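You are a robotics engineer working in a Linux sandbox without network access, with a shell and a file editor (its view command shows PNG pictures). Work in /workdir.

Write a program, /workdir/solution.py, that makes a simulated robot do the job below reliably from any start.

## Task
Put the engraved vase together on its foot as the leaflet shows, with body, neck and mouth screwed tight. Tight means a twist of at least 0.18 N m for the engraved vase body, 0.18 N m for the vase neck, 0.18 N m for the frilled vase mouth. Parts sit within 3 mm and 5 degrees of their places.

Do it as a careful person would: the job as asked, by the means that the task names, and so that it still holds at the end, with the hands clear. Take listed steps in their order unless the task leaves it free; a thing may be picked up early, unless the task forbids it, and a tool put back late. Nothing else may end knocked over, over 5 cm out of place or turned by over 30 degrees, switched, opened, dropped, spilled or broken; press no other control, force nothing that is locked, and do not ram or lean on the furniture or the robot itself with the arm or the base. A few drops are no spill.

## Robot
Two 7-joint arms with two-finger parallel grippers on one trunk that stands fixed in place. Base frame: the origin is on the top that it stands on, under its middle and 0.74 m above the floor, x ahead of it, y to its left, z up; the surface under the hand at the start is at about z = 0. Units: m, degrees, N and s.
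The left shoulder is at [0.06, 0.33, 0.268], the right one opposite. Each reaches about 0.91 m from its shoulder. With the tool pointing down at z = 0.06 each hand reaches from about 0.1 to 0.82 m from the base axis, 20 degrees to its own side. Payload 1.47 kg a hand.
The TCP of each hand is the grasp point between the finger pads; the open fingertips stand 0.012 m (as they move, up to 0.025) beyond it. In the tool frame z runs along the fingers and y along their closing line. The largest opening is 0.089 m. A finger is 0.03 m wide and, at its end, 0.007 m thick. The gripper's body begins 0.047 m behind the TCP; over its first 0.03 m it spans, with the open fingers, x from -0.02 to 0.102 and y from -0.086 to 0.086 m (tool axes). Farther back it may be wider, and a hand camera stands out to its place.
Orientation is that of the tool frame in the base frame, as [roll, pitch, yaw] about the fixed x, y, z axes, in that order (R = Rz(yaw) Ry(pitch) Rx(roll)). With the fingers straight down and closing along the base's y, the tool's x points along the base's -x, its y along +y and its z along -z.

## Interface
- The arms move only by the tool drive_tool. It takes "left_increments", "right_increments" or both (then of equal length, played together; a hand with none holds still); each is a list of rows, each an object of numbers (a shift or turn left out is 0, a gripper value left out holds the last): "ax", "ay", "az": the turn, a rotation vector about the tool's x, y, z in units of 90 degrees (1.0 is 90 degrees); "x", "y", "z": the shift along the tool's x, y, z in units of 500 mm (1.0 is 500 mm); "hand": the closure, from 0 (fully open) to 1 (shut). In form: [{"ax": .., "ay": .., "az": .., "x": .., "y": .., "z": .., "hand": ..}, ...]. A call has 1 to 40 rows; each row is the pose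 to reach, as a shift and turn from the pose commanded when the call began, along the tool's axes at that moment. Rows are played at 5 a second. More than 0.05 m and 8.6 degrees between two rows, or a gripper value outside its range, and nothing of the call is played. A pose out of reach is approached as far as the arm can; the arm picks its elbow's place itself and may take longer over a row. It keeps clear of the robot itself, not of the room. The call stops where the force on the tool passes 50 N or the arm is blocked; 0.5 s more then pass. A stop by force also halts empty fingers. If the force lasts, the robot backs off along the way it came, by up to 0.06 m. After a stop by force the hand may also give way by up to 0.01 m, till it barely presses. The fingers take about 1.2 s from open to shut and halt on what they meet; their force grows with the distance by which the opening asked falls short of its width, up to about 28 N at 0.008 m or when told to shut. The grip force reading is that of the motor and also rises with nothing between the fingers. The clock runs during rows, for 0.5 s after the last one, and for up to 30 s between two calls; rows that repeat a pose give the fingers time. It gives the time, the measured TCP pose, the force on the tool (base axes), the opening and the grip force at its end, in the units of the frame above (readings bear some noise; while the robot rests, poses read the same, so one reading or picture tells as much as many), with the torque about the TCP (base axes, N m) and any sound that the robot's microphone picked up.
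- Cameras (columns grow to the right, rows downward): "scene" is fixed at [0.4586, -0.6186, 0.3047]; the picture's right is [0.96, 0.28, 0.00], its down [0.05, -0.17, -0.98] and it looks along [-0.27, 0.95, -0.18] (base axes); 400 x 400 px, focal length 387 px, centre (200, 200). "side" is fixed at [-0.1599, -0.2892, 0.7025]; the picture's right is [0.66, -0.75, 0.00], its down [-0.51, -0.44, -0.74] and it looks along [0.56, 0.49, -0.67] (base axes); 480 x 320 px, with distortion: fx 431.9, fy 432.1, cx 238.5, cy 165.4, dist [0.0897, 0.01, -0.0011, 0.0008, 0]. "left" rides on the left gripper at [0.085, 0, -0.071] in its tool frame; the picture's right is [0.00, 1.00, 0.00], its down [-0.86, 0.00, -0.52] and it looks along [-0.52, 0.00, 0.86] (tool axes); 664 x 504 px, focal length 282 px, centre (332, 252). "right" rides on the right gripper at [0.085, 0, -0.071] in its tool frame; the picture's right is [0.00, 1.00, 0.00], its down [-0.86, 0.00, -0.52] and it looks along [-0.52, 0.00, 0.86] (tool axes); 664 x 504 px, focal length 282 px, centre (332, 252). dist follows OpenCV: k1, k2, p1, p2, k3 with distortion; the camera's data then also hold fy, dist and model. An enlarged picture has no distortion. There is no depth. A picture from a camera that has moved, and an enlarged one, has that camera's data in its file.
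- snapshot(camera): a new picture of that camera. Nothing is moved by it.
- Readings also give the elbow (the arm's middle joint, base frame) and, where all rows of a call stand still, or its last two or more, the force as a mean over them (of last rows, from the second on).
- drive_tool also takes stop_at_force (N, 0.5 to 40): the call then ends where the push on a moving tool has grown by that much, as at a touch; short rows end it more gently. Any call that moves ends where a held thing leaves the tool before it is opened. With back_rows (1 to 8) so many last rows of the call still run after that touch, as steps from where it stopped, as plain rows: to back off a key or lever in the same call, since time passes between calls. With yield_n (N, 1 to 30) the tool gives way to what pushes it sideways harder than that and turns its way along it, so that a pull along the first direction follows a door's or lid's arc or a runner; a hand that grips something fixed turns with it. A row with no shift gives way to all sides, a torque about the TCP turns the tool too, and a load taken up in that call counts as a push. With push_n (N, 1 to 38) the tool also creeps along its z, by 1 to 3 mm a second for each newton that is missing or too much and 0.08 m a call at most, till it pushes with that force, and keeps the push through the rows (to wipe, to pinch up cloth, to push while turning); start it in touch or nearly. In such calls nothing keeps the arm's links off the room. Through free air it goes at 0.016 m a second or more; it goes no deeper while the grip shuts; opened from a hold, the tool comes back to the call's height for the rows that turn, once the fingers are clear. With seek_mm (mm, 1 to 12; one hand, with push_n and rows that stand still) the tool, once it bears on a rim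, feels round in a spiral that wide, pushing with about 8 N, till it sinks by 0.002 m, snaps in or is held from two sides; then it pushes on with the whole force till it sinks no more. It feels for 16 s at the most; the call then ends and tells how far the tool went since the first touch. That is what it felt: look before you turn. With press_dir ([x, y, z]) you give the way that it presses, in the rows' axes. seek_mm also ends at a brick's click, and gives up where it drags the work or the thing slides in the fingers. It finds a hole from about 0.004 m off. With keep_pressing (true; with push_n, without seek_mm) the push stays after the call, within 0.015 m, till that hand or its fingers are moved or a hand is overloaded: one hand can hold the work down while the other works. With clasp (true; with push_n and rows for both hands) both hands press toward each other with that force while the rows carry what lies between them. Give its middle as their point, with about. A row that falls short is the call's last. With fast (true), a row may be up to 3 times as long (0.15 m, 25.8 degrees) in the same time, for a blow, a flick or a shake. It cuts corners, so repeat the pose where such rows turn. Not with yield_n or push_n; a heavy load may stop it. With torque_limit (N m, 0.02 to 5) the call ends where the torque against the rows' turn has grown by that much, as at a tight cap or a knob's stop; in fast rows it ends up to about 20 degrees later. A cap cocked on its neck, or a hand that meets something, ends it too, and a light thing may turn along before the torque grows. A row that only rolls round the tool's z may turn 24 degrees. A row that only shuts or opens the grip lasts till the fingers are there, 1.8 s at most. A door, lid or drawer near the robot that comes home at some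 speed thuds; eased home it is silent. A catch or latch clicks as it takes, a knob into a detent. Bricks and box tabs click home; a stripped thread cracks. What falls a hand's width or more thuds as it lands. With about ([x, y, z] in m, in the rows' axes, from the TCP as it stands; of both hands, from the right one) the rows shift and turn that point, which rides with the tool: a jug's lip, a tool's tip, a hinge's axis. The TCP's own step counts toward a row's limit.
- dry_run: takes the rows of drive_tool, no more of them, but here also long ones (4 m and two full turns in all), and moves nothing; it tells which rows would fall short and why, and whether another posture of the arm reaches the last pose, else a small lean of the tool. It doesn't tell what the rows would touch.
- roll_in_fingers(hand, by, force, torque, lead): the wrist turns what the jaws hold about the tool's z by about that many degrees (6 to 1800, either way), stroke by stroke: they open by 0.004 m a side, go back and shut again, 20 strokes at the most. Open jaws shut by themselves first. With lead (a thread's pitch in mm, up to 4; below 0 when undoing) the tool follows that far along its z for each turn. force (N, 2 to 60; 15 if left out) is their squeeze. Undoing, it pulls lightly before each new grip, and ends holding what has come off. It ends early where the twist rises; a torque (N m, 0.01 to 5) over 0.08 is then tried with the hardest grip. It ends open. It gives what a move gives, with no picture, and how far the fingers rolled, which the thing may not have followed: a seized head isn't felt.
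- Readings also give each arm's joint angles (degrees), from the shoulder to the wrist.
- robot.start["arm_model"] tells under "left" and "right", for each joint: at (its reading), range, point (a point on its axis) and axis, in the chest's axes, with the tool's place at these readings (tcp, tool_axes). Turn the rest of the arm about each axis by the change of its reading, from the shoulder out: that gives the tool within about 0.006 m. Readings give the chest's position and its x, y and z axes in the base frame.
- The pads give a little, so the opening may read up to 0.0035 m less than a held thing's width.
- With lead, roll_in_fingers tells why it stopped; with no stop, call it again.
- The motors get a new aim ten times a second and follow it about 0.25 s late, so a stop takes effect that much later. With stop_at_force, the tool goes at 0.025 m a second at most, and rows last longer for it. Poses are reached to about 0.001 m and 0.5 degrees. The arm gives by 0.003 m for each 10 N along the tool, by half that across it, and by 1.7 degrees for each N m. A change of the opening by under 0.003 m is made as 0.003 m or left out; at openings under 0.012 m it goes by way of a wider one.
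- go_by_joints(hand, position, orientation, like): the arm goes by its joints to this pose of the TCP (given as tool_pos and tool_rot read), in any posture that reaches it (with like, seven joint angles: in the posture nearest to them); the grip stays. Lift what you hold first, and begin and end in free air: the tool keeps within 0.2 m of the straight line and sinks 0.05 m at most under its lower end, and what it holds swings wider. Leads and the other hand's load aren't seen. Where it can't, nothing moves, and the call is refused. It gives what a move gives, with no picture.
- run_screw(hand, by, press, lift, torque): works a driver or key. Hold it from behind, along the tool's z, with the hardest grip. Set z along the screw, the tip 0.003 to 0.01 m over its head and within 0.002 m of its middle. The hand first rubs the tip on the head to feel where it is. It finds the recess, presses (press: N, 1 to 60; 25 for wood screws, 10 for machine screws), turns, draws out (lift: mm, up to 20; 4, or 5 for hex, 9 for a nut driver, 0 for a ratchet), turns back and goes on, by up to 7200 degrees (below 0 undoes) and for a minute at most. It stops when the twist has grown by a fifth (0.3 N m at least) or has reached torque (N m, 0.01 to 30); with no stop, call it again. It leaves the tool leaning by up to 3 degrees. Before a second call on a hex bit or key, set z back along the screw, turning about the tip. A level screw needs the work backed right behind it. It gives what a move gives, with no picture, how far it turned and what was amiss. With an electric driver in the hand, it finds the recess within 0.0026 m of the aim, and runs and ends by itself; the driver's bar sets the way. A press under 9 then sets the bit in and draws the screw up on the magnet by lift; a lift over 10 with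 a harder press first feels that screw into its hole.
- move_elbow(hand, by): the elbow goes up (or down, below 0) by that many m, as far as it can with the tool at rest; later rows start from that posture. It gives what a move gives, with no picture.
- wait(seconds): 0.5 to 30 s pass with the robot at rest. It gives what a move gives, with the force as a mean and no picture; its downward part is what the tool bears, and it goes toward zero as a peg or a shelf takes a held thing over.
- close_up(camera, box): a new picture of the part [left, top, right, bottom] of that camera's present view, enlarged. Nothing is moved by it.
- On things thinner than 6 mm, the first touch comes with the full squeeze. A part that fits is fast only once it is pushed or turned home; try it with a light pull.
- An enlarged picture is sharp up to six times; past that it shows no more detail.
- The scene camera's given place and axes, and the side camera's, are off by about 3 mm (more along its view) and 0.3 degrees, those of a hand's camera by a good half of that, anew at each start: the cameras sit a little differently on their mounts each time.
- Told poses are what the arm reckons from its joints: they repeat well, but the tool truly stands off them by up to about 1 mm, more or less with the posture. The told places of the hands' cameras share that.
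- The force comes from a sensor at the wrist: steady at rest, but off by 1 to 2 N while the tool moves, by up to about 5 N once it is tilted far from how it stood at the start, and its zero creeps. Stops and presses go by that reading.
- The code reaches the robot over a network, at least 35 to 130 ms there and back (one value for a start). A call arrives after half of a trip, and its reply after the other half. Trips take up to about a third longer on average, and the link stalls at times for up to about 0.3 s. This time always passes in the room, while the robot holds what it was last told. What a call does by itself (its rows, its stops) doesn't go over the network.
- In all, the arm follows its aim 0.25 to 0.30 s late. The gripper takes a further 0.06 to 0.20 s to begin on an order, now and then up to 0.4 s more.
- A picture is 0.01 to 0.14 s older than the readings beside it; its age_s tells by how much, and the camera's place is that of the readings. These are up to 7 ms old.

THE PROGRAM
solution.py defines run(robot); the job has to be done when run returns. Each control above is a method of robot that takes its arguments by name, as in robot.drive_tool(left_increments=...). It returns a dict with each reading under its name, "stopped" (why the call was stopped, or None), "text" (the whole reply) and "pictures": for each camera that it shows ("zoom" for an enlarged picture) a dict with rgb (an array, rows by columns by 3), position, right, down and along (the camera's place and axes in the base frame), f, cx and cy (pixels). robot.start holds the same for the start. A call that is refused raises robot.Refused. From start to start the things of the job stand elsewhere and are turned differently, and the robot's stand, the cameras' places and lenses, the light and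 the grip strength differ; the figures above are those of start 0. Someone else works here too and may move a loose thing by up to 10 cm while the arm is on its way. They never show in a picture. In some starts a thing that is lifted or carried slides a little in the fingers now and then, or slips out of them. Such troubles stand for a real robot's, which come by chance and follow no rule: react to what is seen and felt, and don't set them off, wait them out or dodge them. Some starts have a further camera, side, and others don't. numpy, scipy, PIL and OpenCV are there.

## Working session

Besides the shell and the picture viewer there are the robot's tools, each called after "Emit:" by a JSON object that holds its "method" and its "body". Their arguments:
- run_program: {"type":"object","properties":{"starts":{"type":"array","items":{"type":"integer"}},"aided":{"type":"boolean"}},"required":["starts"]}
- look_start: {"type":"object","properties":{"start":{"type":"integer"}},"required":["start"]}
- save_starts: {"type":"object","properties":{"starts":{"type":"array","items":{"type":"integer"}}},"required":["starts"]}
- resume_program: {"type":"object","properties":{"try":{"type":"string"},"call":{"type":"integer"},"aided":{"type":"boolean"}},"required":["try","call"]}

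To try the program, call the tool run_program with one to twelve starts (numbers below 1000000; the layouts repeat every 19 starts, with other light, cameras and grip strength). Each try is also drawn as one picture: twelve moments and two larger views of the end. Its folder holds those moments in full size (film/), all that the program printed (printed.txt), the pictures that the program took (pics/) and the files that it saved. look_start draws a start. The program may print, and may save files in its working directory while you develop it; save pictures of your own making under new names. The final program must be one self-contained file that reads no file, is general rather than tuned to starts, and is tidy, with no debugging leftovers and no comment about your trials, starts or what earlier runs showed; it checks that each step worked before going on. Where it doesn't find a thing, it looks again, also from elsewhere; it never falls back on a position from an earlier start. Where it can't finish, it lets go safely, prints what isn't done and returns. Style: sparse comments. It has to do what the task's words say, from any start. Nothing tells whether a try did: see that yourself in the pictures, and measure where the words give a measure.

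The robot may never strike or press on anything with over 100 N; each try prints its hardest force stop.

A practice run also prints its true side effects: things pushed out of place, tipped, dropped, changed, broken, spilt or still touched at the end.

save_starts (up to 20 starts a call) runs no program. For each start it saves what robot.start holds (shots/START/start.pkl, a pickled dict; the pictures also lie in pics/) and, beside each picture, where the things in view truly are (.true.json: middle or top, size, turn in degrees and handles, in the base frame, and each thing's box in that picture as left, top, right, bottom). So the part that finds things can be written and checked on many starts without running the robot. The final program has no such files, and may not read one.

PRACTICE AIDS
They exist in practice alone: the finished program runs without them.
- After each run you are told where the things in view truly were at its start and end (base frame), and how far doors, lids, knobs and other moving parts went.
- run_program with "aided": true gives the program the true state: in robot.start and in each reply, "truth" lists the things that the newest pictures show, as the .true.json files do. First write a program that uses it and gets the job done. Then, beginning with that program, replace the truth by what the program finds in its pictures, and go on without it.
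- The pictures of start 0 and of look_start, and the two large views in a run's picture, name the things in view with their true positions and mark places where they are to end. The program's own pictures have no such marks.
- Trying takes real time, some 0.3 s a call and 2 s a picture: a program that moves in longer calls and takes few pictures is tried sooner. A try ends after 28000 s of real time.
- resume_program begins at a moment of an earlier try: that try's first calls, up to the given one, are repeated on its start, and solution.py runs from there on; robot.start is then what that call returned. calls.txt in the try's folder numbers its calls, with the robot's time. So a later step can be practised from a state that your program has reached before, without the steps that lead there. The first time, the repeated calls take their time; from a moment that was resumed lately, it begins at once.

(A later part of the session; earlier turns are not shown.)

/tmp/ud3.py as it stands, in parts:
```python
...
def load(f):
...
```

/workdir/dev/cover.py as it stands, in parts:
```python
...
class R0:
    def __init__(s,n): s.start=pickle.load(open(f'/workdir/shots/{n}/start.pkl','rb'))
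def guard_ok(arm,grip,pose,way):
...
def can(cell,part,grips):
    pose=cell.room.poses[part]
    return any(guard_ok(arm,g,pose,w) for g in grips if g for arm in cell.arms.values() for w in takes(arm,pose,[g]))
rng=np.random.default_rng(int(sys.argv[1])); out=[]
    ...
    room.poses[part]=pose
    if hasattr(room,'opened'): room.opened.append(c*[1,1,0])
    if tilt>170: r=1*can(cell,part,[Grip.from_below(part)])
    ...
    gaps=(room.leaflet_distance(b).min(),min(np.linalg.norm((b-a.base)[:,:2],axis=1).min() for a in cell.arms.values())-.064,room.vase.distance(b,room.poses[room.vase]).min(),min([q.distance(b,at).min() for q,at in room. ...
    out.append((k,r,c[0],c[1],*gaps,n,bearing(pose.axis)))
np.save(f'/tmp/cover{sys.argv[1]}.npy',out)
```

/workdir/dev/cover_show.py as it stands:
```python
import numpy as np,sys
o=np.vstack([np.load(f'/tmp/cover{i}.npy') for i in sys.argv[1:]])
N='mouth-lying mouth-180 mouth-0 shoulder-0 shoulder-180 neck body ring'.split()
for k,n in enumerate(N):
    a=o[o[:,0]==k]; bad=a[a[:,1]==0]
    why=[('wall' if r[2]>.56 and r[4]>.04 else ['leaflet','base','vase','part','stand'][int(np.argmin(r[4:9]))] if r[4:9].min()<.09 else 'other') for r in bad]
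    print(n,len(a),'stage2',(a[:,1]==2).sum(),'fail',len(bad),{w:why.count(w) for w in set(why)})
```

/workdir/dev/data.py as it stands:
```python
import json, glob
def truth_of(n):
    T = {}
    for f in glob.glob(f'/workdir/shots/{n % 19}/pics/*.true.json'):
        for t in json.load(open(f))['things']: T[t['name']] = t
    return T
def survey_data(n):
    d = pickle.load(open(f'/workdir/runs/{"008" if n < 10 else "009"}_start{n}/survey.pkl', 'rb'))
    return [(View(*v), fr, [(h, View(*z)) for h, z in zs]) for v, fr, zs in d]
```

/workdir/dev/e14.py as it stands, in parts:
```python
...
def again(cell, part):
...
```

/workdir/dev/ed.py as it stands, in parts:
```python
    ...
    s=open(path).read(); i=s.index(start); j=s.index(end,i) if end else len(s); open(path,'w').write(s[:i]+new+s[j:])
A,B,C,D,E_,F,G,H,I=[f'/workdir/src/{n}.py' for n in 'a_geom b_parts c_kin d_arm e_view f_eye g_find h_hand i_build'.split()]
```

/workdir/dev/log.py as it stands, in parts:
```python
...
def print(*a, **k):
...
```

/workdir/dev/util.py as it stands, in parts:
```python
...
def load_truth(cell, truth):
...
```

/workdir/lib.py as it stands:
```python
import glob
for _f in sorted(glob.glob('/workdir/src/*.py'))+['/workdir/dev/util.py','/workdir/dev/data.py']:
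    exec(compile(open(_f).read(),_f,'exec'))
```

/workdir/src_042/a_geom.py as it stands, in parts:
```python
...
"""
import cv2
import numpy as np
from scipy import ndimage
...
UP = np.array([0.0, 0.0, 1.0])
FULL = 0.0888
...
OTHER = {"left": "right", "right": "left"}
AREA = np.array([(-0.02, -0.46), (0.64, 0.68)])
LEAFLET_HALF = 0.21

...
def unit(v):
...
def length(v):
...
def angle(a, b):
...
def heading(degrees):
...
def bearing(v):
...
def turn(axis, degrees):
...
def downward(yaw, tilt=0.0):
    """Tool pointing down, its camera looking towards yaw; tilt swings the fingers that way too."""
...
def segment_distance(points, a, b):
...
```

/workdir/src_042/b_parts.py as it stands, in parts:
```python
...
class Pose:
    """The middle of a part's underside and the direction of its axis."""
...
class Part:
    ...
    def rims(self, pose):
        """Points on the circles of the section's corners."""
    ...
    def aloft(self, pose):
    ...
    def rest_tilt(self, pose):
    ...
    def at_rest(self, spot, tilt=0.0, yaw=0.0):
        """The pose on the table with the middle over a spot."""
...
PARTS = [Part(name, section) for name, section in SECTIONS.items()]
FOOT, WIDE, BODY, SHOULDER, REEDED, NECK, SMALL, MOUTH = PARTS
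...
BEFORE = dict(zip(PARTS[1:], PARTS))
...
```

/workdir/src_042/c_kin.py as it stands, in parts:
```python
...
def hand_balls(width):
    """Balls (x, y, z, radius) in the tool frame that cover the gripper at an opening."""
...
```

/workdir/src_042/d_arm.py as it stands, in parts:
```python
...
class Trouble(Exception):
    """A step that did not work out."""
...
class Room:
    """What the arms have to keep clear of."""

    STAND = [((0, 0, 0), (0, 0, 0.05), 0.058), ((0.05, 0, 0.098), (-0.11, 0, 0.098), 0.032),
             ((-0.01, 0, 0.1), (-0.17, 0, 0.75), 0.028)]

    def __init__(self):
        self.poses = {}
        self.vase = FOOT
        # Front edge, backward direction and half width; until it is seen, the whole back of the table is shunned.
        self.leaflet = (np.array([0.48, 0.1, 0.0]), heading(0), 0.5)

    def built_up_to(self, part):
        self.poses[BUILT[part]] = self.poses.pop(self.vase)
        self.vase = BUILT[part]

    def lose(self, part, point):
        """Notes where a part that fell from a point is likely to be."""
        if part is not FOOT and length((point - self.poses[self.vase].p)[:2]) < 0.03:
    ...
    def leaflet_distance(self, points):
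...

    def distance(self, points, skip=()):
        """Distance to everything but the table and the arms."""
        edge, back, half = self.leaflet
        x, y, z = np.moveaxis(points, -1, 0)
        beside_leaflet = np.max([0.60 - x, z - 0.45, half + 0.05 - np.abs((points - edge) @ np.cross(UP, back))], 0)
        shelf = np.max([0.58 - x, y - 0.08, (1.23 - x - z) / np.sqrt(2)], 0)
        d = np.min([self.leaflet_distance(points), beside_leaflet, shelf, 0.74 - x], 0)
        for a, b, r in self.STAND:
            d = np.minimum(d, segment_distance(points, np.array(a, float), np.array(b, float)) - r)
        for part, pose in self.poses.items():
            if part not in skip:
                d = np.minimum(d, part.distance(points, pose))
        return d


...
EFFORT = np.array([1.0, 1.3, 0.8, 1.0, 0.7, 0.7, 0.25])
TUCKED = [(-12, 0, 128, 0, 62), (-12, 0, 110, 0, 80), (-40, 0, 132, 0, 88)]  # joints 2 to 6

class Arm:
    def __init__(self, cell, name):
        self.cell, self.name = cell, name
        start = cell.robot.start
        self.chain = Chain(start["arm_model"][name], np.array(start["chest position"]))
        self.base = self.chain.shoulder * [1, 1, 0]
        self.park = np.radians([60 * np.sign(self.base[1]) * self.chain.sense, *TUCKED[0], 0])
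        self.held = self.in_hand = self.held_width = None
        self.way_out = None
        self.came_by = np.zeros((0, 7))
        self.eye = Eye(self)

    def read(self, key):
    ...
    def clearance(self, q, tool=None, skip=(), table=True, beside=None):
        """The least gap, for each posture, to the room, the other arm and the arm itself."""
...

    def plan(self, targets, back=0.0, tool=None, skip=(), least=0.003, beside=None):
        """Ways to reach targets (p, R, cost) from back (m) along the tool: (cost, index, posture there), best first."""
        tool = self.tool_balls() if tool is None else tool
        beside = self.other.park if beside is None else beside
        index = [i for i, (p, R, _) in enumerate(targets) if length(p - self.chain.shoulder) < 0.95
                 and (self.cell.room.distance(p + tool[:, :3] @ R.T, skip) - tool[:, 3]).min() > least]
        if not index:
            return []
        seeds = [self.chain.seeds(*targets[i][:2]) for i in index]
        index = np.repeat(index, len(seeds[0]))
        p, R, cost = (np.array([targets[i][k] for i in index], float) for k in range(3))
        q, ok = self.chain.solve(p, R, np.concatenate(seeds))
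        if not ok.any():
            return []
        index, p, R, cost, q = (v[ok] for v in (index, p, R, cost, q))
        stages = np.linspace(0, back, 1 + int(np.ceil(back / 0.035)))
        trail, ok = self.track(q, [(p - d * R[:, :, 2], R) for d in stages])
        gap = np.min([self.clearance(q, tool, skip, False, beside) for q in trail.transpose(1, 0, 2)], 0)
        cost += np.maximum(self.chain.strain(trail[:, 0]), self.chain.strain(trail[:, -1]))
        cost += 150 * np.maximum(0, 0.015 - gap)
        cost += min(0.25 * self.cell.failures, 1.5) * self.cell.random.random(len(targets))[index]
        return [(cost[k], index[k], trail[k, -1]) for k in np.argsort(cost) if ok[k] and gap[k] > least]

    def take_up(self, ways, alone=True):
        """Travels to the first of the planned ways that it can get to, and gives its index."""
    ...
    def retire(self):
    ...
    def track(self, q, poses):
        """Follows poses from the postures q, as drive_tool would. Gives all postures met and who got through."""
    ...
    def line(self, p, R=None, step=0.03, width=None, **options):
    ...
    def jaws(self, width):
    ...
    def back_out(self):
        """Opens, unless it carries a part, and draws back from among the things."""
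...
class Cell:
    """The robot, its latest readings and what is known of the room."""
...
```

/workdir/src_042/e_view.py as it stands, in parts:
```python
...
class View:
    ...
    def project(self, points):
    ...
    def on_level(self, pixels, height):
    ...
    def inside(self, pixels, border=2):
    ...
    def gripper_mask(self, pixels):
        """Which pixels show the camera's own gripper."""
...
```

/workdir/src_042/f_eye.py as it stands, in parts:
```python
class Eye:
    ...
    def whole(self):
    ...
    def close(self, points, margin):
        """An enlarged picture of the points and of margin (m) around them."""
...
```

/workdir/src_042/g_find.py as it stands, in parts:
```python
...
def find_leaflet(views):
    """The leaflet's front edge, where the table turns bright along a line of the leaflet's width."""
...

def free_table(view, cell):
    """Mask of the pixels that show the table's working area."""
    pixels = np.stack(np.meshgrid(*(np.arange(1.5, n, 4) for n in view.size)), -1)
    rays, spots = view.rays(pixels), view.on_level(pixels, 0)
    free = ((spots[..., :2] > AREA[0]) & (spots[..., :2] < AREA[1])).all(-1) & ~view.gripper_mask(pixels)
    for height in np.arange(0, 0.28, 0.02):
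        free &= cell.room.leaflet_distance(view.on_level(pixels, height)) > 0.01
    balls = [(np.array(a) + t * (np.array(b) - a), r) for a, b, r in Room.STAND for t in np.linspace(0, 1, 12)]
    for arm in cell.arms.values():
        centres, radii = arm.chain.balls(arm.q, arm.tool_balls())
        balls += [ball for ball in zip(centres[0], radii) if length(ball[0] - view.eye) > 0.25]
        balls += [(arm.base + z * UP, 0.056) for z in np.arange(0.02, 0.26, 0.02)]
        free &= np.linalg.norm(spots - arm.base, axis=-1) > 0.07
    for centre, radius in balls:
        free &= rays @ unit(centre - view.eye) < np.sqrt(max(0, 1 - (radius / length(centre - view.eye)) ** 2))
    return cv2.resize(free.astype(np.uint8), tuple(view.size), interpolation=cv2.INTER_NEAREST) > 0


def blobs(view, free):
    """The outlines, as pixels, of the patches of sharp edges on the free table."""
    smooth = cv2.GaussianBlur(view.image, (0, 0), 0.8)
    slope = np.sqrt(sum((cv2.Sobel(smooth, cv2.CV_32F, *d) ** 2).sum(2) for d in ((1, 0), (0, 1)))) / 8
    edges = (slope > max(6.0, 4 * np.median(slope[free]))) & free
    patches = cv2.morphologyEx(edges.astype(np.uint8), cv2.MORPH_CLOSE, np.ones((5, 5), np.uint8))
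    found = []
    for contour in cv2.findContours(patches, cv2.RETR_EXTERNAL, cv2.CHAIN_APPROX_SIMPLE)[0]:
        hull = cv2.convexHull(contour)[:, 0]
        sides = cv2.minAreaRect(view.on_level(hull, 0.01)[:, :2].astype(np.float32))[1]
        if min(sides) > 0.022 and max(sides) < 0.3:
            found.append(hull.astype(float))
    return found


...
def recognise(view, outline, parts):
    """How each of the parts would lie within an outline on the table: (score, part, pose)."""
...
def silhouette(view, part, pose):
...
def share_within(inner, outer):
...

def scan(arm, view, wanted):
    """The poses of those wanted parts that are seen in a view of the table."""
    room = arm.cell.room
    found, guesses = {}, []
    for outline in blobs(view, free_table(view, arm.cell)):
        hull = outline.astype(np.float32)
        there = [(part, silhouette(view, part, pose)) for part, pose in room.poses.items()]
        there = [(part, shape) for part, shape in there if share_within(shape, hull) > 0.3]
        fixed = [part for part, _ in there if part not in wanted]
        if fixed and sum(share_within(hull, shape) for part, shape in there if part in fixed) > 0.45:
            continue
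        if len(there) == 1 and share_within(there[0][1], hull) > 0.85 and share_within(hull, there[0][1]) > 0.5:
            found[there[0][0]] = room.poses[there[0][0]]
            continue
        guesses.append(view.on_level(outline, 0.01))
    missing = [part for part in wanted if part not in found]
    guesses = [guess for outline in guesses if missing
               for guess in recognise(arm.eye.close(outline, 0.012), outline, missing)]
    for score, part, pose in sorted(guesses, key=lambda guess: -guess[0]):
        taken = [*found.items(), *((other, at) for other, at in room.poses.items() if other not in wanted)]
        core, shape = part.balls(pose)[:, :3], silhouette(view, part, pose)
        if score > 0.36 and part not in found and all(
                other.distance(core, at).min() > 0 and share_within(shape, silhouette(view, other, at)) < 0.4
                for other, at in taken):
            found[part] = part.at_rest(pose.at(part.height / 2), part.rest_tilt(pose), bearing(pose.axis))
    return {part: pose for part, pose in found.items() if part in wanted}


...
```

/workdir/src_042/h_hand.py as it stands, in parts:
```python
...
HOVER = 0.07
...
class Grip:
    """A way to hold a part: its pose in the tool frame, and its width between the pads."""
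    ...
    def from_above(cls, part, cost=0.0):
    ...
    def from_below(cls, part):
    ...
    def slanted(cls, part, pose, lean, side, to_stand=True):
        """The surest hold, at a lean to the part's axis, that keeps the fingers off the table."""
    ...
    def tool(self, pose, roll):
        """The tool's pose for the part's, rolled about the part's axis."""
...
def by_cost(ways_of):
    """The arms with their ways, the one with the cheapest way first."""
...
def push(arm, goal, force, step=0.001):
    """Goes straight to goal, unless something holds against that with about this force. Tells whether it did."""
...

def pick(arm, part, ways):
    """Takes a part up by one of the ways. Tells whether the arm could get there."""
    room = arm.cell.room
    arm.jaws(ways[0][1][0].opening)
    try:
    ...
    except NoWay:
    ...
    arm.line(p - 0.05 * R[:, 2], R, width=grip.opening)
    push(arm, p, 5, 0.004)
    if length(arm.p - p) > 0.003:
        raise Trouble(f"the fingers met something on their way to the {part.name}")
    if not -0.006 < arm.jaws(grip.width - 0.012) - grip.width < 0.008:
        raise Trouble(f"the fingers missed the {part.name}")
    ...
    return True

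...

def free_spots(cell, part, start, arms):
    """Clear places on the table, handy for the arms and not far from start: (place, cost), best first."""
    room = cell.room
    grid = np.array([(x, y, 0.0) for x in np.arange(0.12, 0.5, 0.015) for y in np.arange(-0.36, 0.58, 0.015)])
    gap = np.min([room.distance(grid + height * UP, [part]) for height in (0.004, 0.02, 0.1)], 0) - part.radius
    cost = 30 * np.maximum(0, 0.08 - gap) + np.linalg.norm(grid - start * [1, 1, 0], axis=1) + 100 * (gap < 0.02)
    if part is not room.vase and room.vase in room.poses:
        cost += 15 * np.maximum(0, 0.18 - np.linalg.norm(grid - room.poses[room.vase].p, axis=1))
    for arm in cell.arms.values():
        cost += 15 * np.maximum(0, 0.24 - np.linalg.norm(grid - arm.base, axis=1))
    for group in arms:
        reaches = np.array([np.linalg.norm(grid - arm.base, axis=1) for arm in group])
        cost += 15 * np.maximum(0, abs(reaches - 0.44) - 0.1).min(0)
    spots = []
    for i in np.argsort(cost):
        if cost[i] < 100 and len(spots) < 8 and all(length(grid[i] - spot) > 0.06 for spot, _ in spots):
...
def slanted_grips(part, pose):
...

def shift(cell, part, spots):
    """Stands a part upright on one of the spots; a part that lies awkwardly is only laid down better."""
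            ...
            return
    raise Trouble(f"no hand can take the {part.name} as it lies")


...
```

View /workdir/v/c8_views.png

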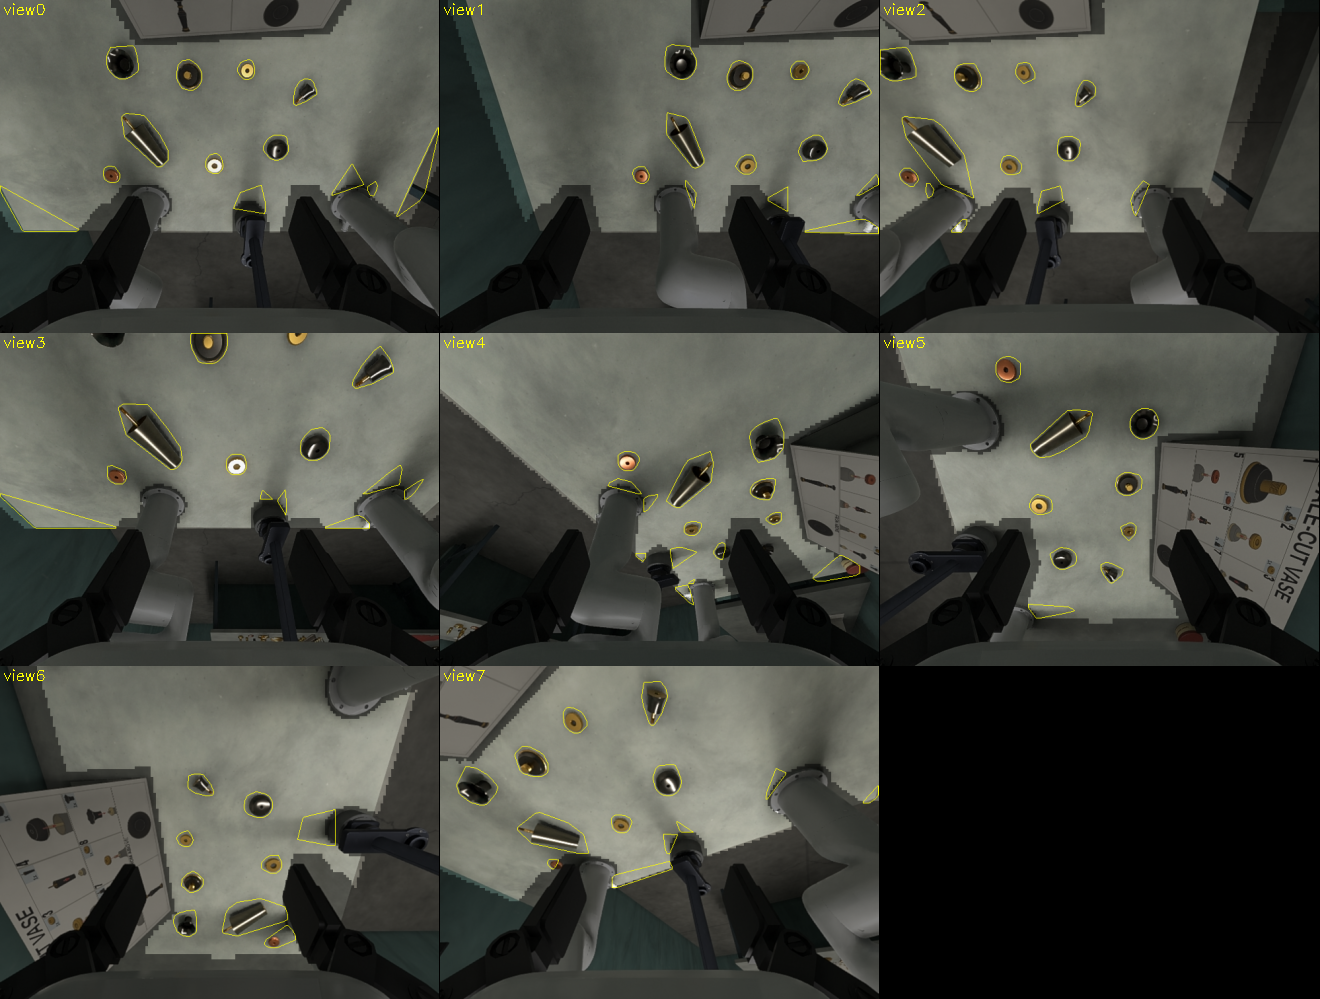

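```bash
cd /workdir && cat dev/ed.py && cat > /tmp/p1.py <<'E'
import sys; sys.path.insert(0,'/workdir/dev')
def sub(f, a, b):
    f='/workdir/src/'+f; s=open(f).read(); assert s.count(a)==1,(f,a,s.count(a)); open(f,'w').write(s.replace(a,b))
sub('a_geom.py','''AREA = np.array([(-0.02, -0.46), (0.64, 0.68)])
''','''AREA = np.array([(-0.02, -0.46), (0.64, 0.68)])  # the working area
TABLE = np.array([(-0.05, -0.50), (0.735, 0.78)])  # as far as a fallen part is looked for
''')
sub('d_arm.py','''             ((-0.01, 0, 0.1), (-0.17, 0, 0.75), 0.028)]

    def __init__(self):
        self.poses = {}
''','''             ((-0.01, 0, 0.1), (-0.17, 0, 0.75), 0.028)]
    BACK = np.moveaxis(np.mgrid[40:74, -90:120, 0:1][..., 0], 0, -1) / 100

    def __init__(self):
        self.poses = {}
        self.bare, self.leeway = np.zeros(self.BACK.shape[:2], bool), np.full(self.BACK.shape[:2], -1.0)
''')
sub('d_arm.py','''    def distance(self, points, skip=()):
        """Distance to everything but the table and the arms."""
        edge, back, half = self.leaflet
        x, y, z = np.moveaxis(points, -1, 0)
        beside_leaflet = np.max([0.60 - x, z - 0.45, half + 0.05 - np.abs((points - edge) @ np.cross(UP, back))], 0)
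        shelf = np.max([0.58 - x, y - 0.08, (1.23 - x - z) / np.sqrt(2)], 0)
        d = np.min([self.leaflet_distance(points), beside_leaflet, shelf, 0.74 - x], 0)
''','''    def back_distance(self, points):
        """Distance to the back of the table beside the leaflet, where it has not been seen to be bare."""
        edge, back, half = self.leaflet
        cells = np.clip(np.round(100 * (points - self.BACK[0, 0])[..., :2]), 0, np.array(self.bare.shape) - 1)
        return np.max([0.595 - points[..., 0], points[..., 2] - 0.45,
                       half + 0.05 - np.abs((points - edge) @ np.cross(UP, back)),
                       self.leeway[tuple(np.moveaxis(cells.astype(int), -1, 0))]], 0)

    def note_bare(self, bare):
        self.bare |= bare
        self.leeway = 0.01 * ndimage.distance_transform_edt(self.bare | (self.back_distance(self.BACK) > 0)) - 0.02

    def distance(self, points, skip=()):
        """Distance to everything but the table and the arms."""
        x, y, z = np.moveaxis(points, -1, 0)
        shelf = np.max([0.58 - x, y - 0.08, (1.23 - x - z) / np.sqrt(2)], 0)
        d = np.min([self.leaflet_distance(points), self.back_distance(points), shelf, 0.74 - x], 0)
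''')
sub('d_arm.py','0.595 - points','0.60 - points')
sub('d_arm.py','''    def plan(self, targets, back=0.0''','''    def may_try(self, p, R, tool, skip, least):
        """Whether the tool alone has room at a pose, and was not held up on its way to such a pose before."""
        centres = p + tool[:, :3] @ R.T
        columns = [segment_distance(centres, arm.base, arm.base + 0.2 * UP) - COLUMN for arm in (self, self.other)]
        return (length(p - self.chain.shoulder) < 0.95
                and (np.min([self.cell.room.distance(centres, skip), *columns], 0) - tool[:, 3]).min() > least
                and not any(length(p - at) < 0.015 and np.trace(R.T @ turned) > 2.9 for at, turned in self.held_up))

    def plan(self, targets, back=0.0''')
sub('d_arm.py','''        index = [i for i, (p, R, _) in enumerate(targets) if length(p - self.chain.shoulder) < 0.95
                 and (self.cell.room.distance(p + tool[:, :3] @ R.T, skip) - tool[:, 3]).min() > least]
''','''        index = [i for i, (p, R, _) in enumerate(targets) if self.may_try(p, R, tool, skip, least)]
''')
sub('d_arm.py','''TUCKED = [''','''COLUMN = 0.066  # the robot lets no hand come nearer to the axis of an arm's base
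TUCKED = [''')
sub('d_arm.py','''        self.way_out = None
        self.came_by''','''        self.way_out = None
        self.held_up = []
        self.came_by''')
# finding
sub('g_find.py','''    free = ((spots[..., :2] > AREA[0]) & (spots[..., :2] < AREA[1])).all(-1) & ~view.gripper_mask(pixels)
''','''    free = within(spots, TABLE if cell.failures else AREA) & ~view.gripper_mask(pixels)
''')
sub('g_find.py','''def free_table(view, cell):
    """Mask of the pixels that show the table's working area."""
''','''def within(points, area):
    return ((points[..., :2] > area[0]) & (points[..., :2] < area[1])).all(-1)


def free_table(view, cell, known):
    """Mask of the pixels that show the table, but for the known things on it."""
''')
sub('g_find.py','''    return cv2.resize(free.astype(np.uint8), tuple(view.size), interpolation=cv2.INTER_NEAREST) > 0
''','''    free = cv2.resize(free.astype(np.uint8), tuple(view.size), interpolation=cv2.INTER_NEAREST)
    for part, pose in known:
        if (part.rims(pose) - view.eye).dot(view.R[:, 2]).min() > 0.02:
            hull = silhouette(view, part, pose).astype(np.int32)
            cv2.polylines(cv2.fillConvexPoly(free, hull, 0), [hull], True, 0, 10)
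    return free > 0
''')
sub('g_find.py','''        sides = cv2.minAreaRect(view.on_level(hull, 0.01)[:, :2].astype(np.float32))[1]
        if min(sides) > 0.022 and max(sides) < 0.3:
            found.append(hull.astype(float))
    return found
''','''        if min(extent(view.on_level(hull, 0.01))) > 0.022:
            found.append(hull)
    return found


def extent(outline):
    return cv2.minAreaRect(outline[:, :2].astype(np.float32))[1]


def bare_back(view, free, hulls):
    """Which spots at the back of the table a view shows to be bare."""
    bare = free.astype(np.uint8)
    for hull in hulls:
        cv2.fillConvexPoly(bare, hull, 0)
    pixels = view.project(Room.BACK)
    u, v = np.moveaxis(np.clip(pixels, 0, view.size - 1).astype(int), -1, 0)
    return view.inside(pixels) & (bare[v, u] > 0)
''')
s=open('/workdir/src/g_find.py').read()
a=s.index('def scan(arm'); 
s=s[:a]+'''def scan(arm, view, wanted, doubted):
    """The poses of those wanted parts that are seen in a view of the table; the doubted are made out anew."""
    room = arm.cell.room
    known = [(part, pose) for part, pose in room.poses.items() if part not in wanted]
    free = free_table(view, arm.cell, known)
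    hulls = blobs(view, free)
    room.note_bare(bare_back(view, free, hulls))
    found, outlines = {}, []
    for hull in (hull.astype(np.float32) for hull in hulls):
        there = [(part, silhouette(view, part, room.poses[part])) for part in wanted if part in room.poses]
        there = [(part, shape) for part, shape in there if share_within(shape, hull) > 0.3]
        if (len(there) == 1 and there[0][0] not in doubted
                and share_within(there[0][1], hull) > 0.85 and share_within(hull, there[0][1]) > 0.5):
            found[there[0][0]] = room.poses[there[0][0]]
        else:
            outlines.append(view.on_level(hull, 0.01))
    missing = [part for part in wanted if part not in found]
    guesses = [guess for outline in outlines if missing and max(extent(outline)) < 0.3
               for guess in recognise(arm.eye.close(outline, 0.012), outline, missing)]
    for score, part, pose in sorted(guesses, key=lambda guess: -guess[0]):
        core, shape, middle = part.balls(pose)[:, :3], silhouette(view, part, pose), pose.at(part.height / 2)
        if score > (0.36 if within(middle, AREA + [(0.03, 0.02), (-0.04, 0)]) else 0.45) and part not in found and all(
                other.distance(core, at).min() > 0 and share_within(shape, silhouette(view, other, at)) < 0.4
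                for other, at in [*found.items(), *known]):
            found[part] = part.at_rest(middle, part.rest_tilt(pose), bearing(pose.axis))
            room.note_bare(part.distance(Room.BACK + 0.01 * UP, found[part]) < 0.035)
    return found


# Hand, place, the way its camera looks, and its tilt that way.
VIEWPOINTS = [("left", (0.34, 0.10, 0.44), 180, -8), ("left", (0.34, 0.38, 0.44), 180, -8),
              ("right", (0.34, -0.15, 0.44), 180, -8), ("left", (0.36, 0.16, 0.36), 180, 12),
              ("left", (0.30, 0.52, 0.36), -120, 10), ("left", (0.36, 0.25, 0.40), -90, -10),
              ("right", (0.36, -0.10, 0.40), 90, -10), ("right", (0.36, -0.10, 0.36), 150, 12),
              ("left", (0.50, 0.52, 0.38), 180, -35), ("right", (0.46, -0.28, 0.38), 180, -35)]


def survey(cell, wanted, needed):
    """Finds the wanted parts anew, from one viewpoint after another until the needed ones are seen."""
    room, found, first = cell.room, {}, max(cell.failures - 1, 0) % len(VIEWPOINTS)
    for name, p, yaw, tilt in VIEWPOINTS[first:] + VIEWPOINTS[:first]:
        arm = cell.arms[name]
        try:
            arm.take_up(arm.plan([(np.array(p), downward(yaw, tilt), 0)]))
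        except Trouble:
            continue
        view = arm.eye.whole()
        if len(cell.overviews) < 3:
            cell.overviews.append(view)
            score, leaflet = find_leaflet(cell.overviews)
            if score > 0.25:
                room.leaflet = leaflet
        doubted = [part for part in needed if part is not room.vase]
        found.update(scan(arm, view, [part for part in wanted if part not in found], doubted))
        room.poses.update(found)
        if all(part in found and room.back_distance(found[part].at(part.height / 2)) > 0.08 for part in needed):
            break
    return found
'''
open('/workdir/src/g_find.py','w').write(s)
# hand
sub('h_hand.py','''def pick(arm, part, ways):''','''def reach_in(arm, p, R, part):
    """Feels its way to a pose by a loose part; a pose that it does not get to is not tried again."""
    push(arm, p, 5, 0.004)
    if length(arm.p - p) > 0.003:
        arm.held_up.append((p, R))
        raise Trouble(f"the fingers were held up on their way to the {part.name}")


def pick(arm, part, ways):''')
sub('h_hand.py','''    push(arm, p, 5, 0.004)
    if length(arm.p - p) > 0.003:
        raise Trouble(f"the fingers met something on their way to the {part.name}")
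''','''    reach_in(arm, p, R, part)
''')
sub('h_hand.py','''def free_spots(cell, part, start, arms):
    """Clear places on the table, handy for the arms and not far from start: (place, cost), best first."""
    room = cell.room
    grid = np.array([(x, y, 0.0) for x in np.arange(0.12, 0.5, 0.015) for y in np.arange(-0.36, 0.58, 0.015)])
    gap = np.min([room.distance(grid + height * UP, [part]) for height in (0.004, 0.02, 0.1)], 0) - part.radius
    cost = 30 * np.maximum(0, 0.08 - gap) + np.linalg.norm(grid - start * [1, 1, 0], axis=1) + 100 * (gap < 0.02)
    if part is not room.vase and room.vase in room.poses:
        cost += 15 * np.maximum(0, 0.18 - np.linalg.norm(grid - room.poses[room.vase].p, axis=1))
    for arm in cell.arms.values():
        cost += 15 * np.maximum(0, 0.24 - np.linalg.norm(grid - arm.base, axis=1))
    for group in arms:
        reaches = np.array([np.linalg.norm(grid - arm.base, axis=1) for arm in group])
        cost += 15 * np.maximum(0, abs(reaches - 0.44) - 0.1).min(0)
    spots = []
''','''def spot_costs(cell, part, spots, arms):
    """How awkward the spots are for a part and for each group of arms, and the gap that it has there."""
    room = cell.room
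    gap = np.min([room.distance(spots + height * UP, [part]) for height in (0.004, 0.02, 0.1)], 0) - part.radius
    cost = 30 * np.maximum(0, 0.08 - gap)
    if part is not room.vase and room.vase in room.poses:
        cost += 15 * np.maximum(0, 0.18 - np.linalg.norm(spots - room.poses[room.vase].p, axis=1))
    for arm in cell.arms.values():
        cost += 15 * np.maximum(0, 0.24 - np.linalg.norm(spots - arm.base, axis=1))
    for group in arms:
        reaches = np.array([np.linalg.norm(spots - arm.base, axis=1) for arm in group])
        cost += 15 * np.maximum(0, abs(reaches - 0.44) - 0.1).min(0)
    return cost, gap


def free_spots(cell, part, start, arms):
    """Clear places on the table, handy for the arms and not far from start: (place, cost), best first."""
    grid = np.array([(x, y, 0.0) for x in np.arange(0.12, 0.5, 0.015) for y in np.arange(-0.36, 0.58, 0.015)])
    cost, gap = spot_costs(cell, part, grid, arms)
    cost += np.linalg.norm(grid - start * [1, 1, 0], axis=1) + 100 * (gap < 0.02)
    spots = []
''')
sub('h_hand.py','''def shift(cell, part, spots):''','''def strokes(cell, part):
    """The ways to push a part to opener table with shut fingers: (start, orientation, shift, cost)."""
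    room, hand, steps = cell.room, hand_balls(0.0), np.arange(0, 0.125, 0.01)[:, None]
    pose = room.poses[part]
    middle, balls = pose.at(part.height / 2) * [1, 1, 0], part.balls(pose)[:, :3]
    leans = [np.eye(3)] + [turn(heading(yaw), lean) for lean in (20, 40) for yaw in range(0, 360, 60)]
    found = []
    for yaw in range(0, 360, 20):
        way = heading(yaw)
        gaps = room.distance(balls + (steps * way)[:, None], [part]).min(1)
        cost = spot_costs(cell, part, middle + steps * way, [list(cell.arms.values())])[0] + 3 * steps[:, 0]
        cost[~np.logical_and.accumulate((gaps > min(gaps[0] - 0.001, 0.015)))] = np.inf
        cost[(steps[:, 0] < 0.035) | ~within(middle + steps * way, AREA) & (cost > cost[0])] = np.inf
        if np.isinf(cost.min()):
            continue
        for lean, quarter in product(leans, range(4)):
            R = lean @ downward(yaw + 90 * quarter)
            fingers = hand[:, :3] @ R.T
            starts = middle - np.arange(0.01, 0.12, 0.002)[:, None] * way
            starts[:, 2] = 0.003 - (fingers[:, 2] - hand[:, 3]).min()
            gap = np.min([part.distance(starts[:, None] + fingers - back * R[:, 2], pose) - hand[:, 3]
                          for back in (0, 0.01, 0.025, 0.045)], 0)
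            i = np.argmax(gap.min(1) > 0.004)
            if gap[i].min() > 0.004 and (part.distance(starts[i] + fingers, pose) - hand[:, 3])[hand[:, 2] > 0].min() < 0.008:
                awkward = 0.01 * angle(R[:, 2], -UP) + 0.3 * (quarter % 2 == 0)
                found.append((starts[i], R, (steps[cost.argmin()] + 0.005) * way, cost.min() + awkward))
    return found


def nudge(cell, part):
    """Pushes a part that no hand can take out of its corner, if a hand gets behind it."""
    hand, options = hand_balls(0.0), strokes(cell, part)
    ways_of = {}
    for arm in cell.arms.values():
        ways = arm.plan([(p, R, cost) for p, R, _, cost in options], HOVER, hand, [part])
        for share in (1, 0.6, 0.3):
            ends = [(options[i][0] + share * options[i][2], options[i][1], 0) for _, i, _ in ways]
            clear = {k for _, k, _ in arm.plan(ends, HOVER * (share == 1), hand, [part])}
            ways = [way for k, way in enumerate(ways) if k in clear][:60]
        ways_of[arm] = ways
    arm, ways = by_cost(ways_of)[0]
    if ways:
        arm.jaws(0.0)
        p, R, stroke, _ = options[arm.take_up(ways)]
        arm.way_out = 0.0, HOVER
        arm.line(p - 0.06 * R[:, 2], R)
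        reach_in(arm, p, R, part)
        push(arm, p + stroke, 5, 0.003)
        arm.line(arm.p - 0.005 * unit(stroke), step=0.002)
        cell.room.poses[part].p += (arm.p - p) * [1, 1, 0]
        arm.back_out()
        arm.retire()
        arm.jaws(FULL)


def shift(cell, part, spots):''')
sub('h_hand.py','''            return
    raise Trouble(f"no hand can take the {part.name} as it lies")''','''            return
    if not part.aloft(pose):
        nudge(cell, part)
    for arm in cell.arms.values():
        arm.held_up.clear()
    raise Trouble(f"no hand could take the {part.name} as it lay")''')
sub('a_geom.py','import cv2\n','from itertools import product\n\nimport cv2\n')
E
python /tmp/p1.py && ./build.sh && grep -n "held_up" src/*
```

```text
def sub(path, old, new, count=1):
    s=open(path).read(); assert old in s, (path, old); open(path,'w').write(s.replace(old,new,count))
def block(path, start, end, new):
    s=open(path).read(); i=s.index(start); j=s.index(end,i) if end else len(s); open(path,'w').write(s[:i]+new+s[j:])
A,B,C,D,E_,F,G,H,I=[f'/workdir/src/{n}.py' for n in 'a_geom b_parts c_kin d_arm e_view f_eye g_find h_hand i_build'.split()]
src/d_arm.py:94:        self.held_up = []
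src/d_arm.py:150:                and not any(length(p - at) < 0.015 and np.trace(R.T @ turned) > 2.9 for at, turned in self.held_up))
src/h_hand.py:165:        arm.held_up.append((p, R))
src/h_hand.py:391:        arm.held_up.clear()
```

```bash
cd /workdir && cat > /tmp/p2.py <<'E'
def sub(f, a, b):
    f='/workdir/src/'+f; s=open(f).read(); assert s.count(a)==1,(f,a,s.count(a)); open(f,'w').write(s.replace(a,b))
sub('a_geom.py','(0.64, 0.68)','(0.61, 0.68)')
sub('g_find.py','AREA + [(0.03, 0.02), (-0.04, 0)]','AREA')
sub('g_find.py','''    room.note_bare(bare_back(view, free, hulls))
''','''    if arm.cell.failures:
        room.note_bare(bare_back(view, free, hulls))
''')
sub('g_find.py','''            room.note_bare(part.distance(Room.BACK + 0.01 * UP, found[part]) < 0.035)
''','''            room.note_bare(part.distance(Room.BACK + 0.01 * UP, found[part]) < 0.035)
''')
sub('d_arm.py','''        self.bare |= bare
''','''        self.bare |= bare
        self.leeway[:] = -1.0
''')
sub('h_hand.py','''def nudge(cell, part):
    """Pushes a part that no hand can take out of its corner, if a hand gets behind it."""
    hand, options = hand_balls(0.0), strokes(cell, part)
    ways_of = {}
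    for arm in cell.arms.values():
        ways = arm.plan([(p, R, cost) for p, R, _, cost in options], HOVER, hand, [part])
        for share in (1, 0.6, 0.3):
            ends = [(options[i][0] + share * options[i][2], options[i][1], 0) for _, i, _ in ways]
            clear = {k for _, k, _ in arm.plan(ends, HOVER * (share == 1), hand, [part])}
            ways = [way for k, way in enumerate(ways) if k in clear][:60]
        ways_of[arm] = ways
    arm, ways = by_cost(ways_of)[0]
    if ways:
        arm.jaws(0.0)
        p, R, stroke, _ = options[arm.take_up(ways)]
''','''def pushes(arm, part, options):
    """The ways of an arm to make one of the strokes."""
    hand = hand_balls(0.0)
    ways = arm.plan([(p, R, cost) for p, R, _, cost in options], HOVER, hand, [part])
    if not ways:
        return []
    p, R, stroke = (np.array([options[i][k] for _, i, _ in ways]) for k in range(3))
    stages = [(0.5, 0), (0, 0), (0, 0.25), (0, 0.5), (0, 0.75), (0, 1), (0.5, 1), (1, 1)]
    trail, ok = arm.track(np.array([q for _, _, q in ways]),
                          [(p - back * HOVER * R[:, :, 2] + on * stroke, R) for back, on in stages])
    gap = np.min([arm.clearance(q, hand, [part], False, arm.other.park) for q in trail.transpose(1, 0, 2)], 0)
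    return [way for way, clear in zip(ways, ok & (gap > 0.003)) if clear]


def nudge(cell, part):
    """Pushes a part that no hand can take out of its corner, if a hand gets behind it."""
    options = strokes(cell, part)
    arm, ways = by_cost({arm: pushes(arm, part, options) for arm in cell.arms.values()})[0]
    if ways:
        arm.jaws(0.0)
        p, R, stroke, _ = options[arm.take_up(ways)]
''')
E
python /tmp/p2.py && python - <<'E'
s=open('/workdir/dev/cover.py').read()
a=s.index("    if hasattr(room,'opened')"); b=s.index("    gaps=(")
s=s[:a]+'''    if c[0]>.5: room.note_bare((room.BACK[...,1]<.6)&(room.BACK[...,1]>-.33))
    def able():
        pose=room.poses[part]
        if tilt>170: r=1*can(cell,part,[Grip.from_below(part)])
        else: r=1*can(cell,part,slanted_grips(part,pose)+[Grip.from_above(part)]*(tilt==0))
        if not r and 10<tilt<170: r=2*can(cell,part,[Grip.slanted(part,pose,tilt+a,s,False) for a in (0,-25,25) for s in (1,-1)])
        return r
    r=able(); tn=0
    for i in range(4):
        if r: break
        t1=time.time(); opts=strokes(cell,part); arm,ways=by_cost({arm:pushes(arm,part,opts) for arm in cell.arms.values()})[0]; tn=max(tn,time.time()-t1)
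        if not ways: r=-i; break
        st=opts[ways[0][1]][2]; room.poses[part]=Pose(room.poses[part].p+st-0.005*unit(st),pose.axis)
        r=(3+i)*bool(able())
    else: r=r or -4
'''+s[b:]
s=s.replace("n,bearing(pose.axis)))","n,bearing(pose.axis),tn))").replace("return any(guard_ok(arm,g,pose,w) for","return any(True for")
open('/workdir/dev/cover.py','w').write(s)
s=open('/workdir/dev/cover_show.py').read()
s=s.replace("bad=a[a[:,1]==0]","bad=a[a[:,1]<=0]").replace("'stage2',(a[:,1]==2).sum()","dict(zip(*[x.astype(int).tolist() for x in np.unique(a[:,1],return_counts=True)])),'t',a[:,-1].max().round(1)")
open('/workdir/dev/cover_show.py','w').write(s)
E
export OMP_NUM_THREADS=1 OPENBLAS_NUM_THREADS=1; python dev/cover.py 1 500 & python dev/cover.py 2 500; wait; python dev/cover_show.py 1 2
```

```text
mouth-lying 341 {-4: 3, -2: 1, 0: 12, 1: 263, 2: 39, 3: 22, 4: 1} t 5.6 fail 16 {'vase': 9, 'stand': 1, 'leaflet': 6}
mouth-180 334 {-4: 1, -2: 1, 0: 1, 1: 278, 3: 46, 4: 6, 5: 1} t 8.3 fail 3 {'vase': 2, 'wall': 1}
mouth-0 332 {-1: 1, 0: 3, 1: 328} t 1.1 fail 4 {'vase': 3, 'stand': 1}
shoulder-0 276 {0: 3, 1: 272, 3: 1} t 1.7 fail 3 {'vase': 1, 'stand': 1, 'leaflet': 1}
shoulder-180 269 {-1: 1, 0: 3, 1: 219, 3: 38, 4: 8} t 9.8 fail 4 {'vase': 3, 'wall': 1}
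neck 305 {0: 10, 1: 166, 2: 112, 3: 16, 4: 1} t 5.7 fail 10 {'vase': 5, 'part': 1, 'stand': 2, 'leaflet': 2}
body 233 {0: 1, 1: 188, 2: 18, 3: 26} t 4.4 fail 1 {'wall': 1}
ring 304 {0: 2, 1: 302} t 1.4 fail 2 {'vase': 2}
```

```bash
cd /workdir && cat > /tmp/why.py <<'E'
import sys,time; sys.path.insert(0,'/workdir')
from lib import *
class R0:
    def __init__(s,n): s.start=pickle.load(open(f'/workdir/shots/{n}/start.pkl','rb'))
KINDS=[(MOUTH,66.9),(MOUTH,180),(MOUTH,0),(SHOULDER,0),(SHOULDER,180),(NECK,99.9),(BODY,84.7),(REEDED,0)]
o=np.vstack([np.load(f'/tmp/cover{i}.npy') for i in (1,2)]); bad=o[o[:,1]<=0]
for r in bad:
    part,tilt=KINDS[int(r[0])]; n=int(r[9]); cell=Cell(R0(n)); load_truth(cell,truth_of(n).values()); room=cell.room
    for p in PARTS[1:PARTS.index(part)+1]: room.poses.pop(p)
    room.built_up_to(BEFORE[part]); room.poses[part]=part.at_rest(np.array([r[2],r[3],0]),tilt,r[10])
    if r[2]>.5: room.note_bare((room.BACK[...,1]<.6)&(room.BACK[...,1]>-.33))
    opts=strokes(cell,part); h=hand_balls(0.)
    print(part.name[-6:],tilt,int(r[1]),r[2:4].round(2),'site',room.poses[room.vase].p[:2].round(2),'gaps',(r[4:9]*1000).round().astype(int),len(opts),[(sum(a.may_try(p,R,h,[part],.003) for p,R,_,_ in opts),len({i for _,i,_ in a.plan([(p,R,c) for p,R,_,c in opts],HOVER,h,[part])}),len(pushes(a,part,opts))) for a in cell.arms.values()])
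E
python /tmp/why.py | sed 's/np.int64//g'
```

```text
e neck 99.9 0 [0.08 0.05] site [0.2  0.04] gaps [421 196  73 215  17] 448 [((47), 20, 0), ((47), 19, 0)]
d ring 0 0 [0.29 0.2 ] site [0.34 0.17] gaps [257 186  11  89 280] 520 [((54), 40, 0), ((54), 19, 0)]
 mouth 66.9 -4 [0.49 0.25] site [0.42 0.28] gaps [  44  346   29 1000  464] 464 [((87), 50, 19), ((87), 52, 21)]
e neck 99.9 0 [ 0.18 -0.  ] site [0.2  0.04] gaps [318 267  16 113 101] 420 [((30), 24, 0), ((30), 27, 0)]
oulder 180 0 [0.47 0.1 ] site [0.41 0.11] gaps [ 24 384  11 125 401] 138 [((39), 28, 0), ((39), 15, 0)]
e neck 99.9 0 [0.32 0.04] site [0.4  0.19] gaps [226 311 117  14 246] 510 [((159), 138, 0), ((159), 143, 0)]
e neck 99.9 0 [0.45 0.12] site [0.41 0.11] gaps [ 42 360  11 177 399] 276 [((25), 21, 0), ((25), 16, 0)]
 mouth 66.9 0 [0.43 0.3 ] site [0.41 0.26] gaps [ 101  289    6 1000  454] 338 [((34), 25, 0), ((34), 0, 0)]
e body 84.7 0 [0.7  0.41] site [0.2  0.04] gaps [187 561 507 308 725] 299 [((0), 0, 0), ((0), 0, 0)]
 mouth 66.9 0 [0.19 0.1 ] site [0.2  0.04] gaps [ 304  188   16 1000  137] 338 [((42), 28, 0), ((42), 22, 0)]
 mouth 66.9 -2 [0.45 0.33] site [0.42 0.28] gaps [ 117  315   14 1000  479] 364 [((60), 37, 30), ((60), 2, 0)]
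 mouth 66.9 0 [ 0.23 -0.1 ] site [ 0.26 -0.07] gaps [ 280  201    6 1000  171] 338 [((40), 20, 0), ((40), 30, 0)]
 mouth 66.9 -4 [0.49 0.25] site [0.42 0.28] gaps [  47  347   24 1000  463] 390 [((96), 54, 35), ((96), 59, 52)]
 mouth 66.9 0 [0.49 0.21] site [0.44 0.18] gaps [  14  368   22 1000  457] 78 [((4), 2, 0), ((4), 4, 0)]
e neck 99.9 0 [0.16 0.06] site [0.2  0.04] gaps [348 198   6 146  95] 454 [((35), 5, 0), ((35), 9, 0)]
 mouth 66.9 0 [0.46 0.11] site [0.41 0.11] gaps [  36  377    9 1000  394] 268 [((41), 25, 0), ((41), 14, 0)]
 mouth 66.9 0 [0.65 0.33] site [0.44 0.18] gaps [  19  516  201 1000  657] 258 [((0), 0, 0), ((0), 0, 0)]
 mouth 66.9 0 [0.4  0.15] site [0.4  0.19] gaps [ 159  298    6 1000  344] 302 [((16), 6, 0), ((16), 10, 0)]
 mouth 66.9 0 [0.36 0.2 ] site [0.34 0.17] gaps [ 180  245    5 1000  341] 294 [((22), 14, 0), ((22), 11, 0)]
e neck 99.9 0 [ 0.61 -0.17] site [0.44 0.18] gaps [ 15 490 307 207 564] 342 [((1), 0, 0), ((1), 0, 0)]
 mouth 0 0 [0.11 0.01] site [0.2  0.04] gaps [ 387  239   50 1000   37] 130 [((49), 12, 0), ((49), 13, 0)]
 mouth 0 0 [0.41 0.23] site [0.4  0.19] gaps [ 150  283    4 1000  394] 102 [((31), 9, 0), ((31), 9, 0)]
oulder 0 0 [0.11 0.03] site [0.2  0.04] gaps [386 218  40 123  37] 444 [((96), 39, 0), ((96), 42, 0)]
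 mouth 0 -1 [0.49 0.17] site [0.44 0.18] gaps [  26  375   14 1000  439] 30 [((10), 10, 15), ((10), 5, 12)]
e neck 99.9 0 [0.36 0.26] site [0.41 0.26] gaps [170 236  12 131 367] 422 [((37), 29, 0), ((37), 16, 0)]
oulder 180 0 [0.14 0.05] site [0.2  0.04] gaps [359 208  13 115  68] 466 [((44), 5, 0), ((44), 6, 0)]
 mouth 66.9 0 [0.5 0.2] site [0.44 0.18] gaps [   4  375   22 1000  463] 194 [((7), 3, 0), ((7), 3, 0)]
 mouth 66.9 0 [0.49 0.11] site [0.41 0.11] gaps [   9  397   37 1000  427] 266 [((8), 2, 0), ((8), 6, 0)]
oulder 0 0 [0.14 0.02] site [0.2  0.04] gaps [354 240  14  90  66] 492 [((55), 25, 0), ((55), 30, 0)]
 mouth 66.9 -4 [ 0.51 -0.15] site [ 0.44 -0.08] gaps [  20  400   50 1000  453] 374 [((31), 8, 11), ((31), 23, 77)]
 mouth 0 0 [0.13 0.02] site [0.2  0.04] gaps [ 374  232   39 1000   51] 112 [((50), 13, 0), ((50), 16, 0)]
 mouth 180 0 [0.14 0.07] site [0.2  0.04] gaps [ 360  192   19 1000   78] 412 [((55), 11, 0), ((55), 13, 0)]
d ring 0 0 [ 0.47 -0.12] site [ 0.44 -0.08] gaps [ 14 378   4 167 410] 416 [((0), 0, 0), ((0), 0, 0)]
e neck 99.9 0 [ 0.62 -0.17] site [0.44 0.18] gaps [ 15 510 309 210 568] 342 [((0), 0, 0), ((0), 0, 0)]
oulder 180 -1 [0.46 0.12] site [0.41 0.11] gaps [ 31 366   6 119 399] 188 [((38), 28, 10), ((38), 23, 0)]
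 mouth 66.9 0 [0.06 0.06] site [0.2  0.04] gaps [ 437  188   86 1000    7] 356 [((28), 12, 0), ((28), 4, 0)]
oulder 180 0 [ 0.68 -0.24] site [ 0.44 -0.08] gaps [ 97 540 218 370 644] 280 [((0), 0, 0), ((0), 0, 0)]
e neck 99.9 0 [ 0.08 -0.02] site [0.2  0.04] gaps [420 232  84 206   5] 474 [((4), 0, 0), ((4), 0, 0)]
 mouth 180 -2 [0.57 0.67] site [0.41 0.11] gaps [ 164  525  483 1000  797] 300 [((2), 2, 7), (0, 0, 0)]
 mouth 66.9 0 [0.56 0.08] site [0.39 0.12] gaps [   6  474  121 1000  493] 332 [((0), 0, 0), ((0), 0, 0)]
oulder 0 0 [0.48 0.12] site [0.41 0.11] gaps [  9 388  25 129 419] 196 [((24), 18, 0), ((24), 8, 0)]
e neck 99.9 0 [0.13 0.01] site [0.2  0.04] gaps [371 254  32 161  47] 464 [((76), 34, 0), ((76), 38, 0)]
 mouth 180 -4 [0.21 0.11] site [0.2  0.04] gaps [ 291  181   18 1000  157] 412 [((103), 45, 37), ((103), 30, 27)]
```

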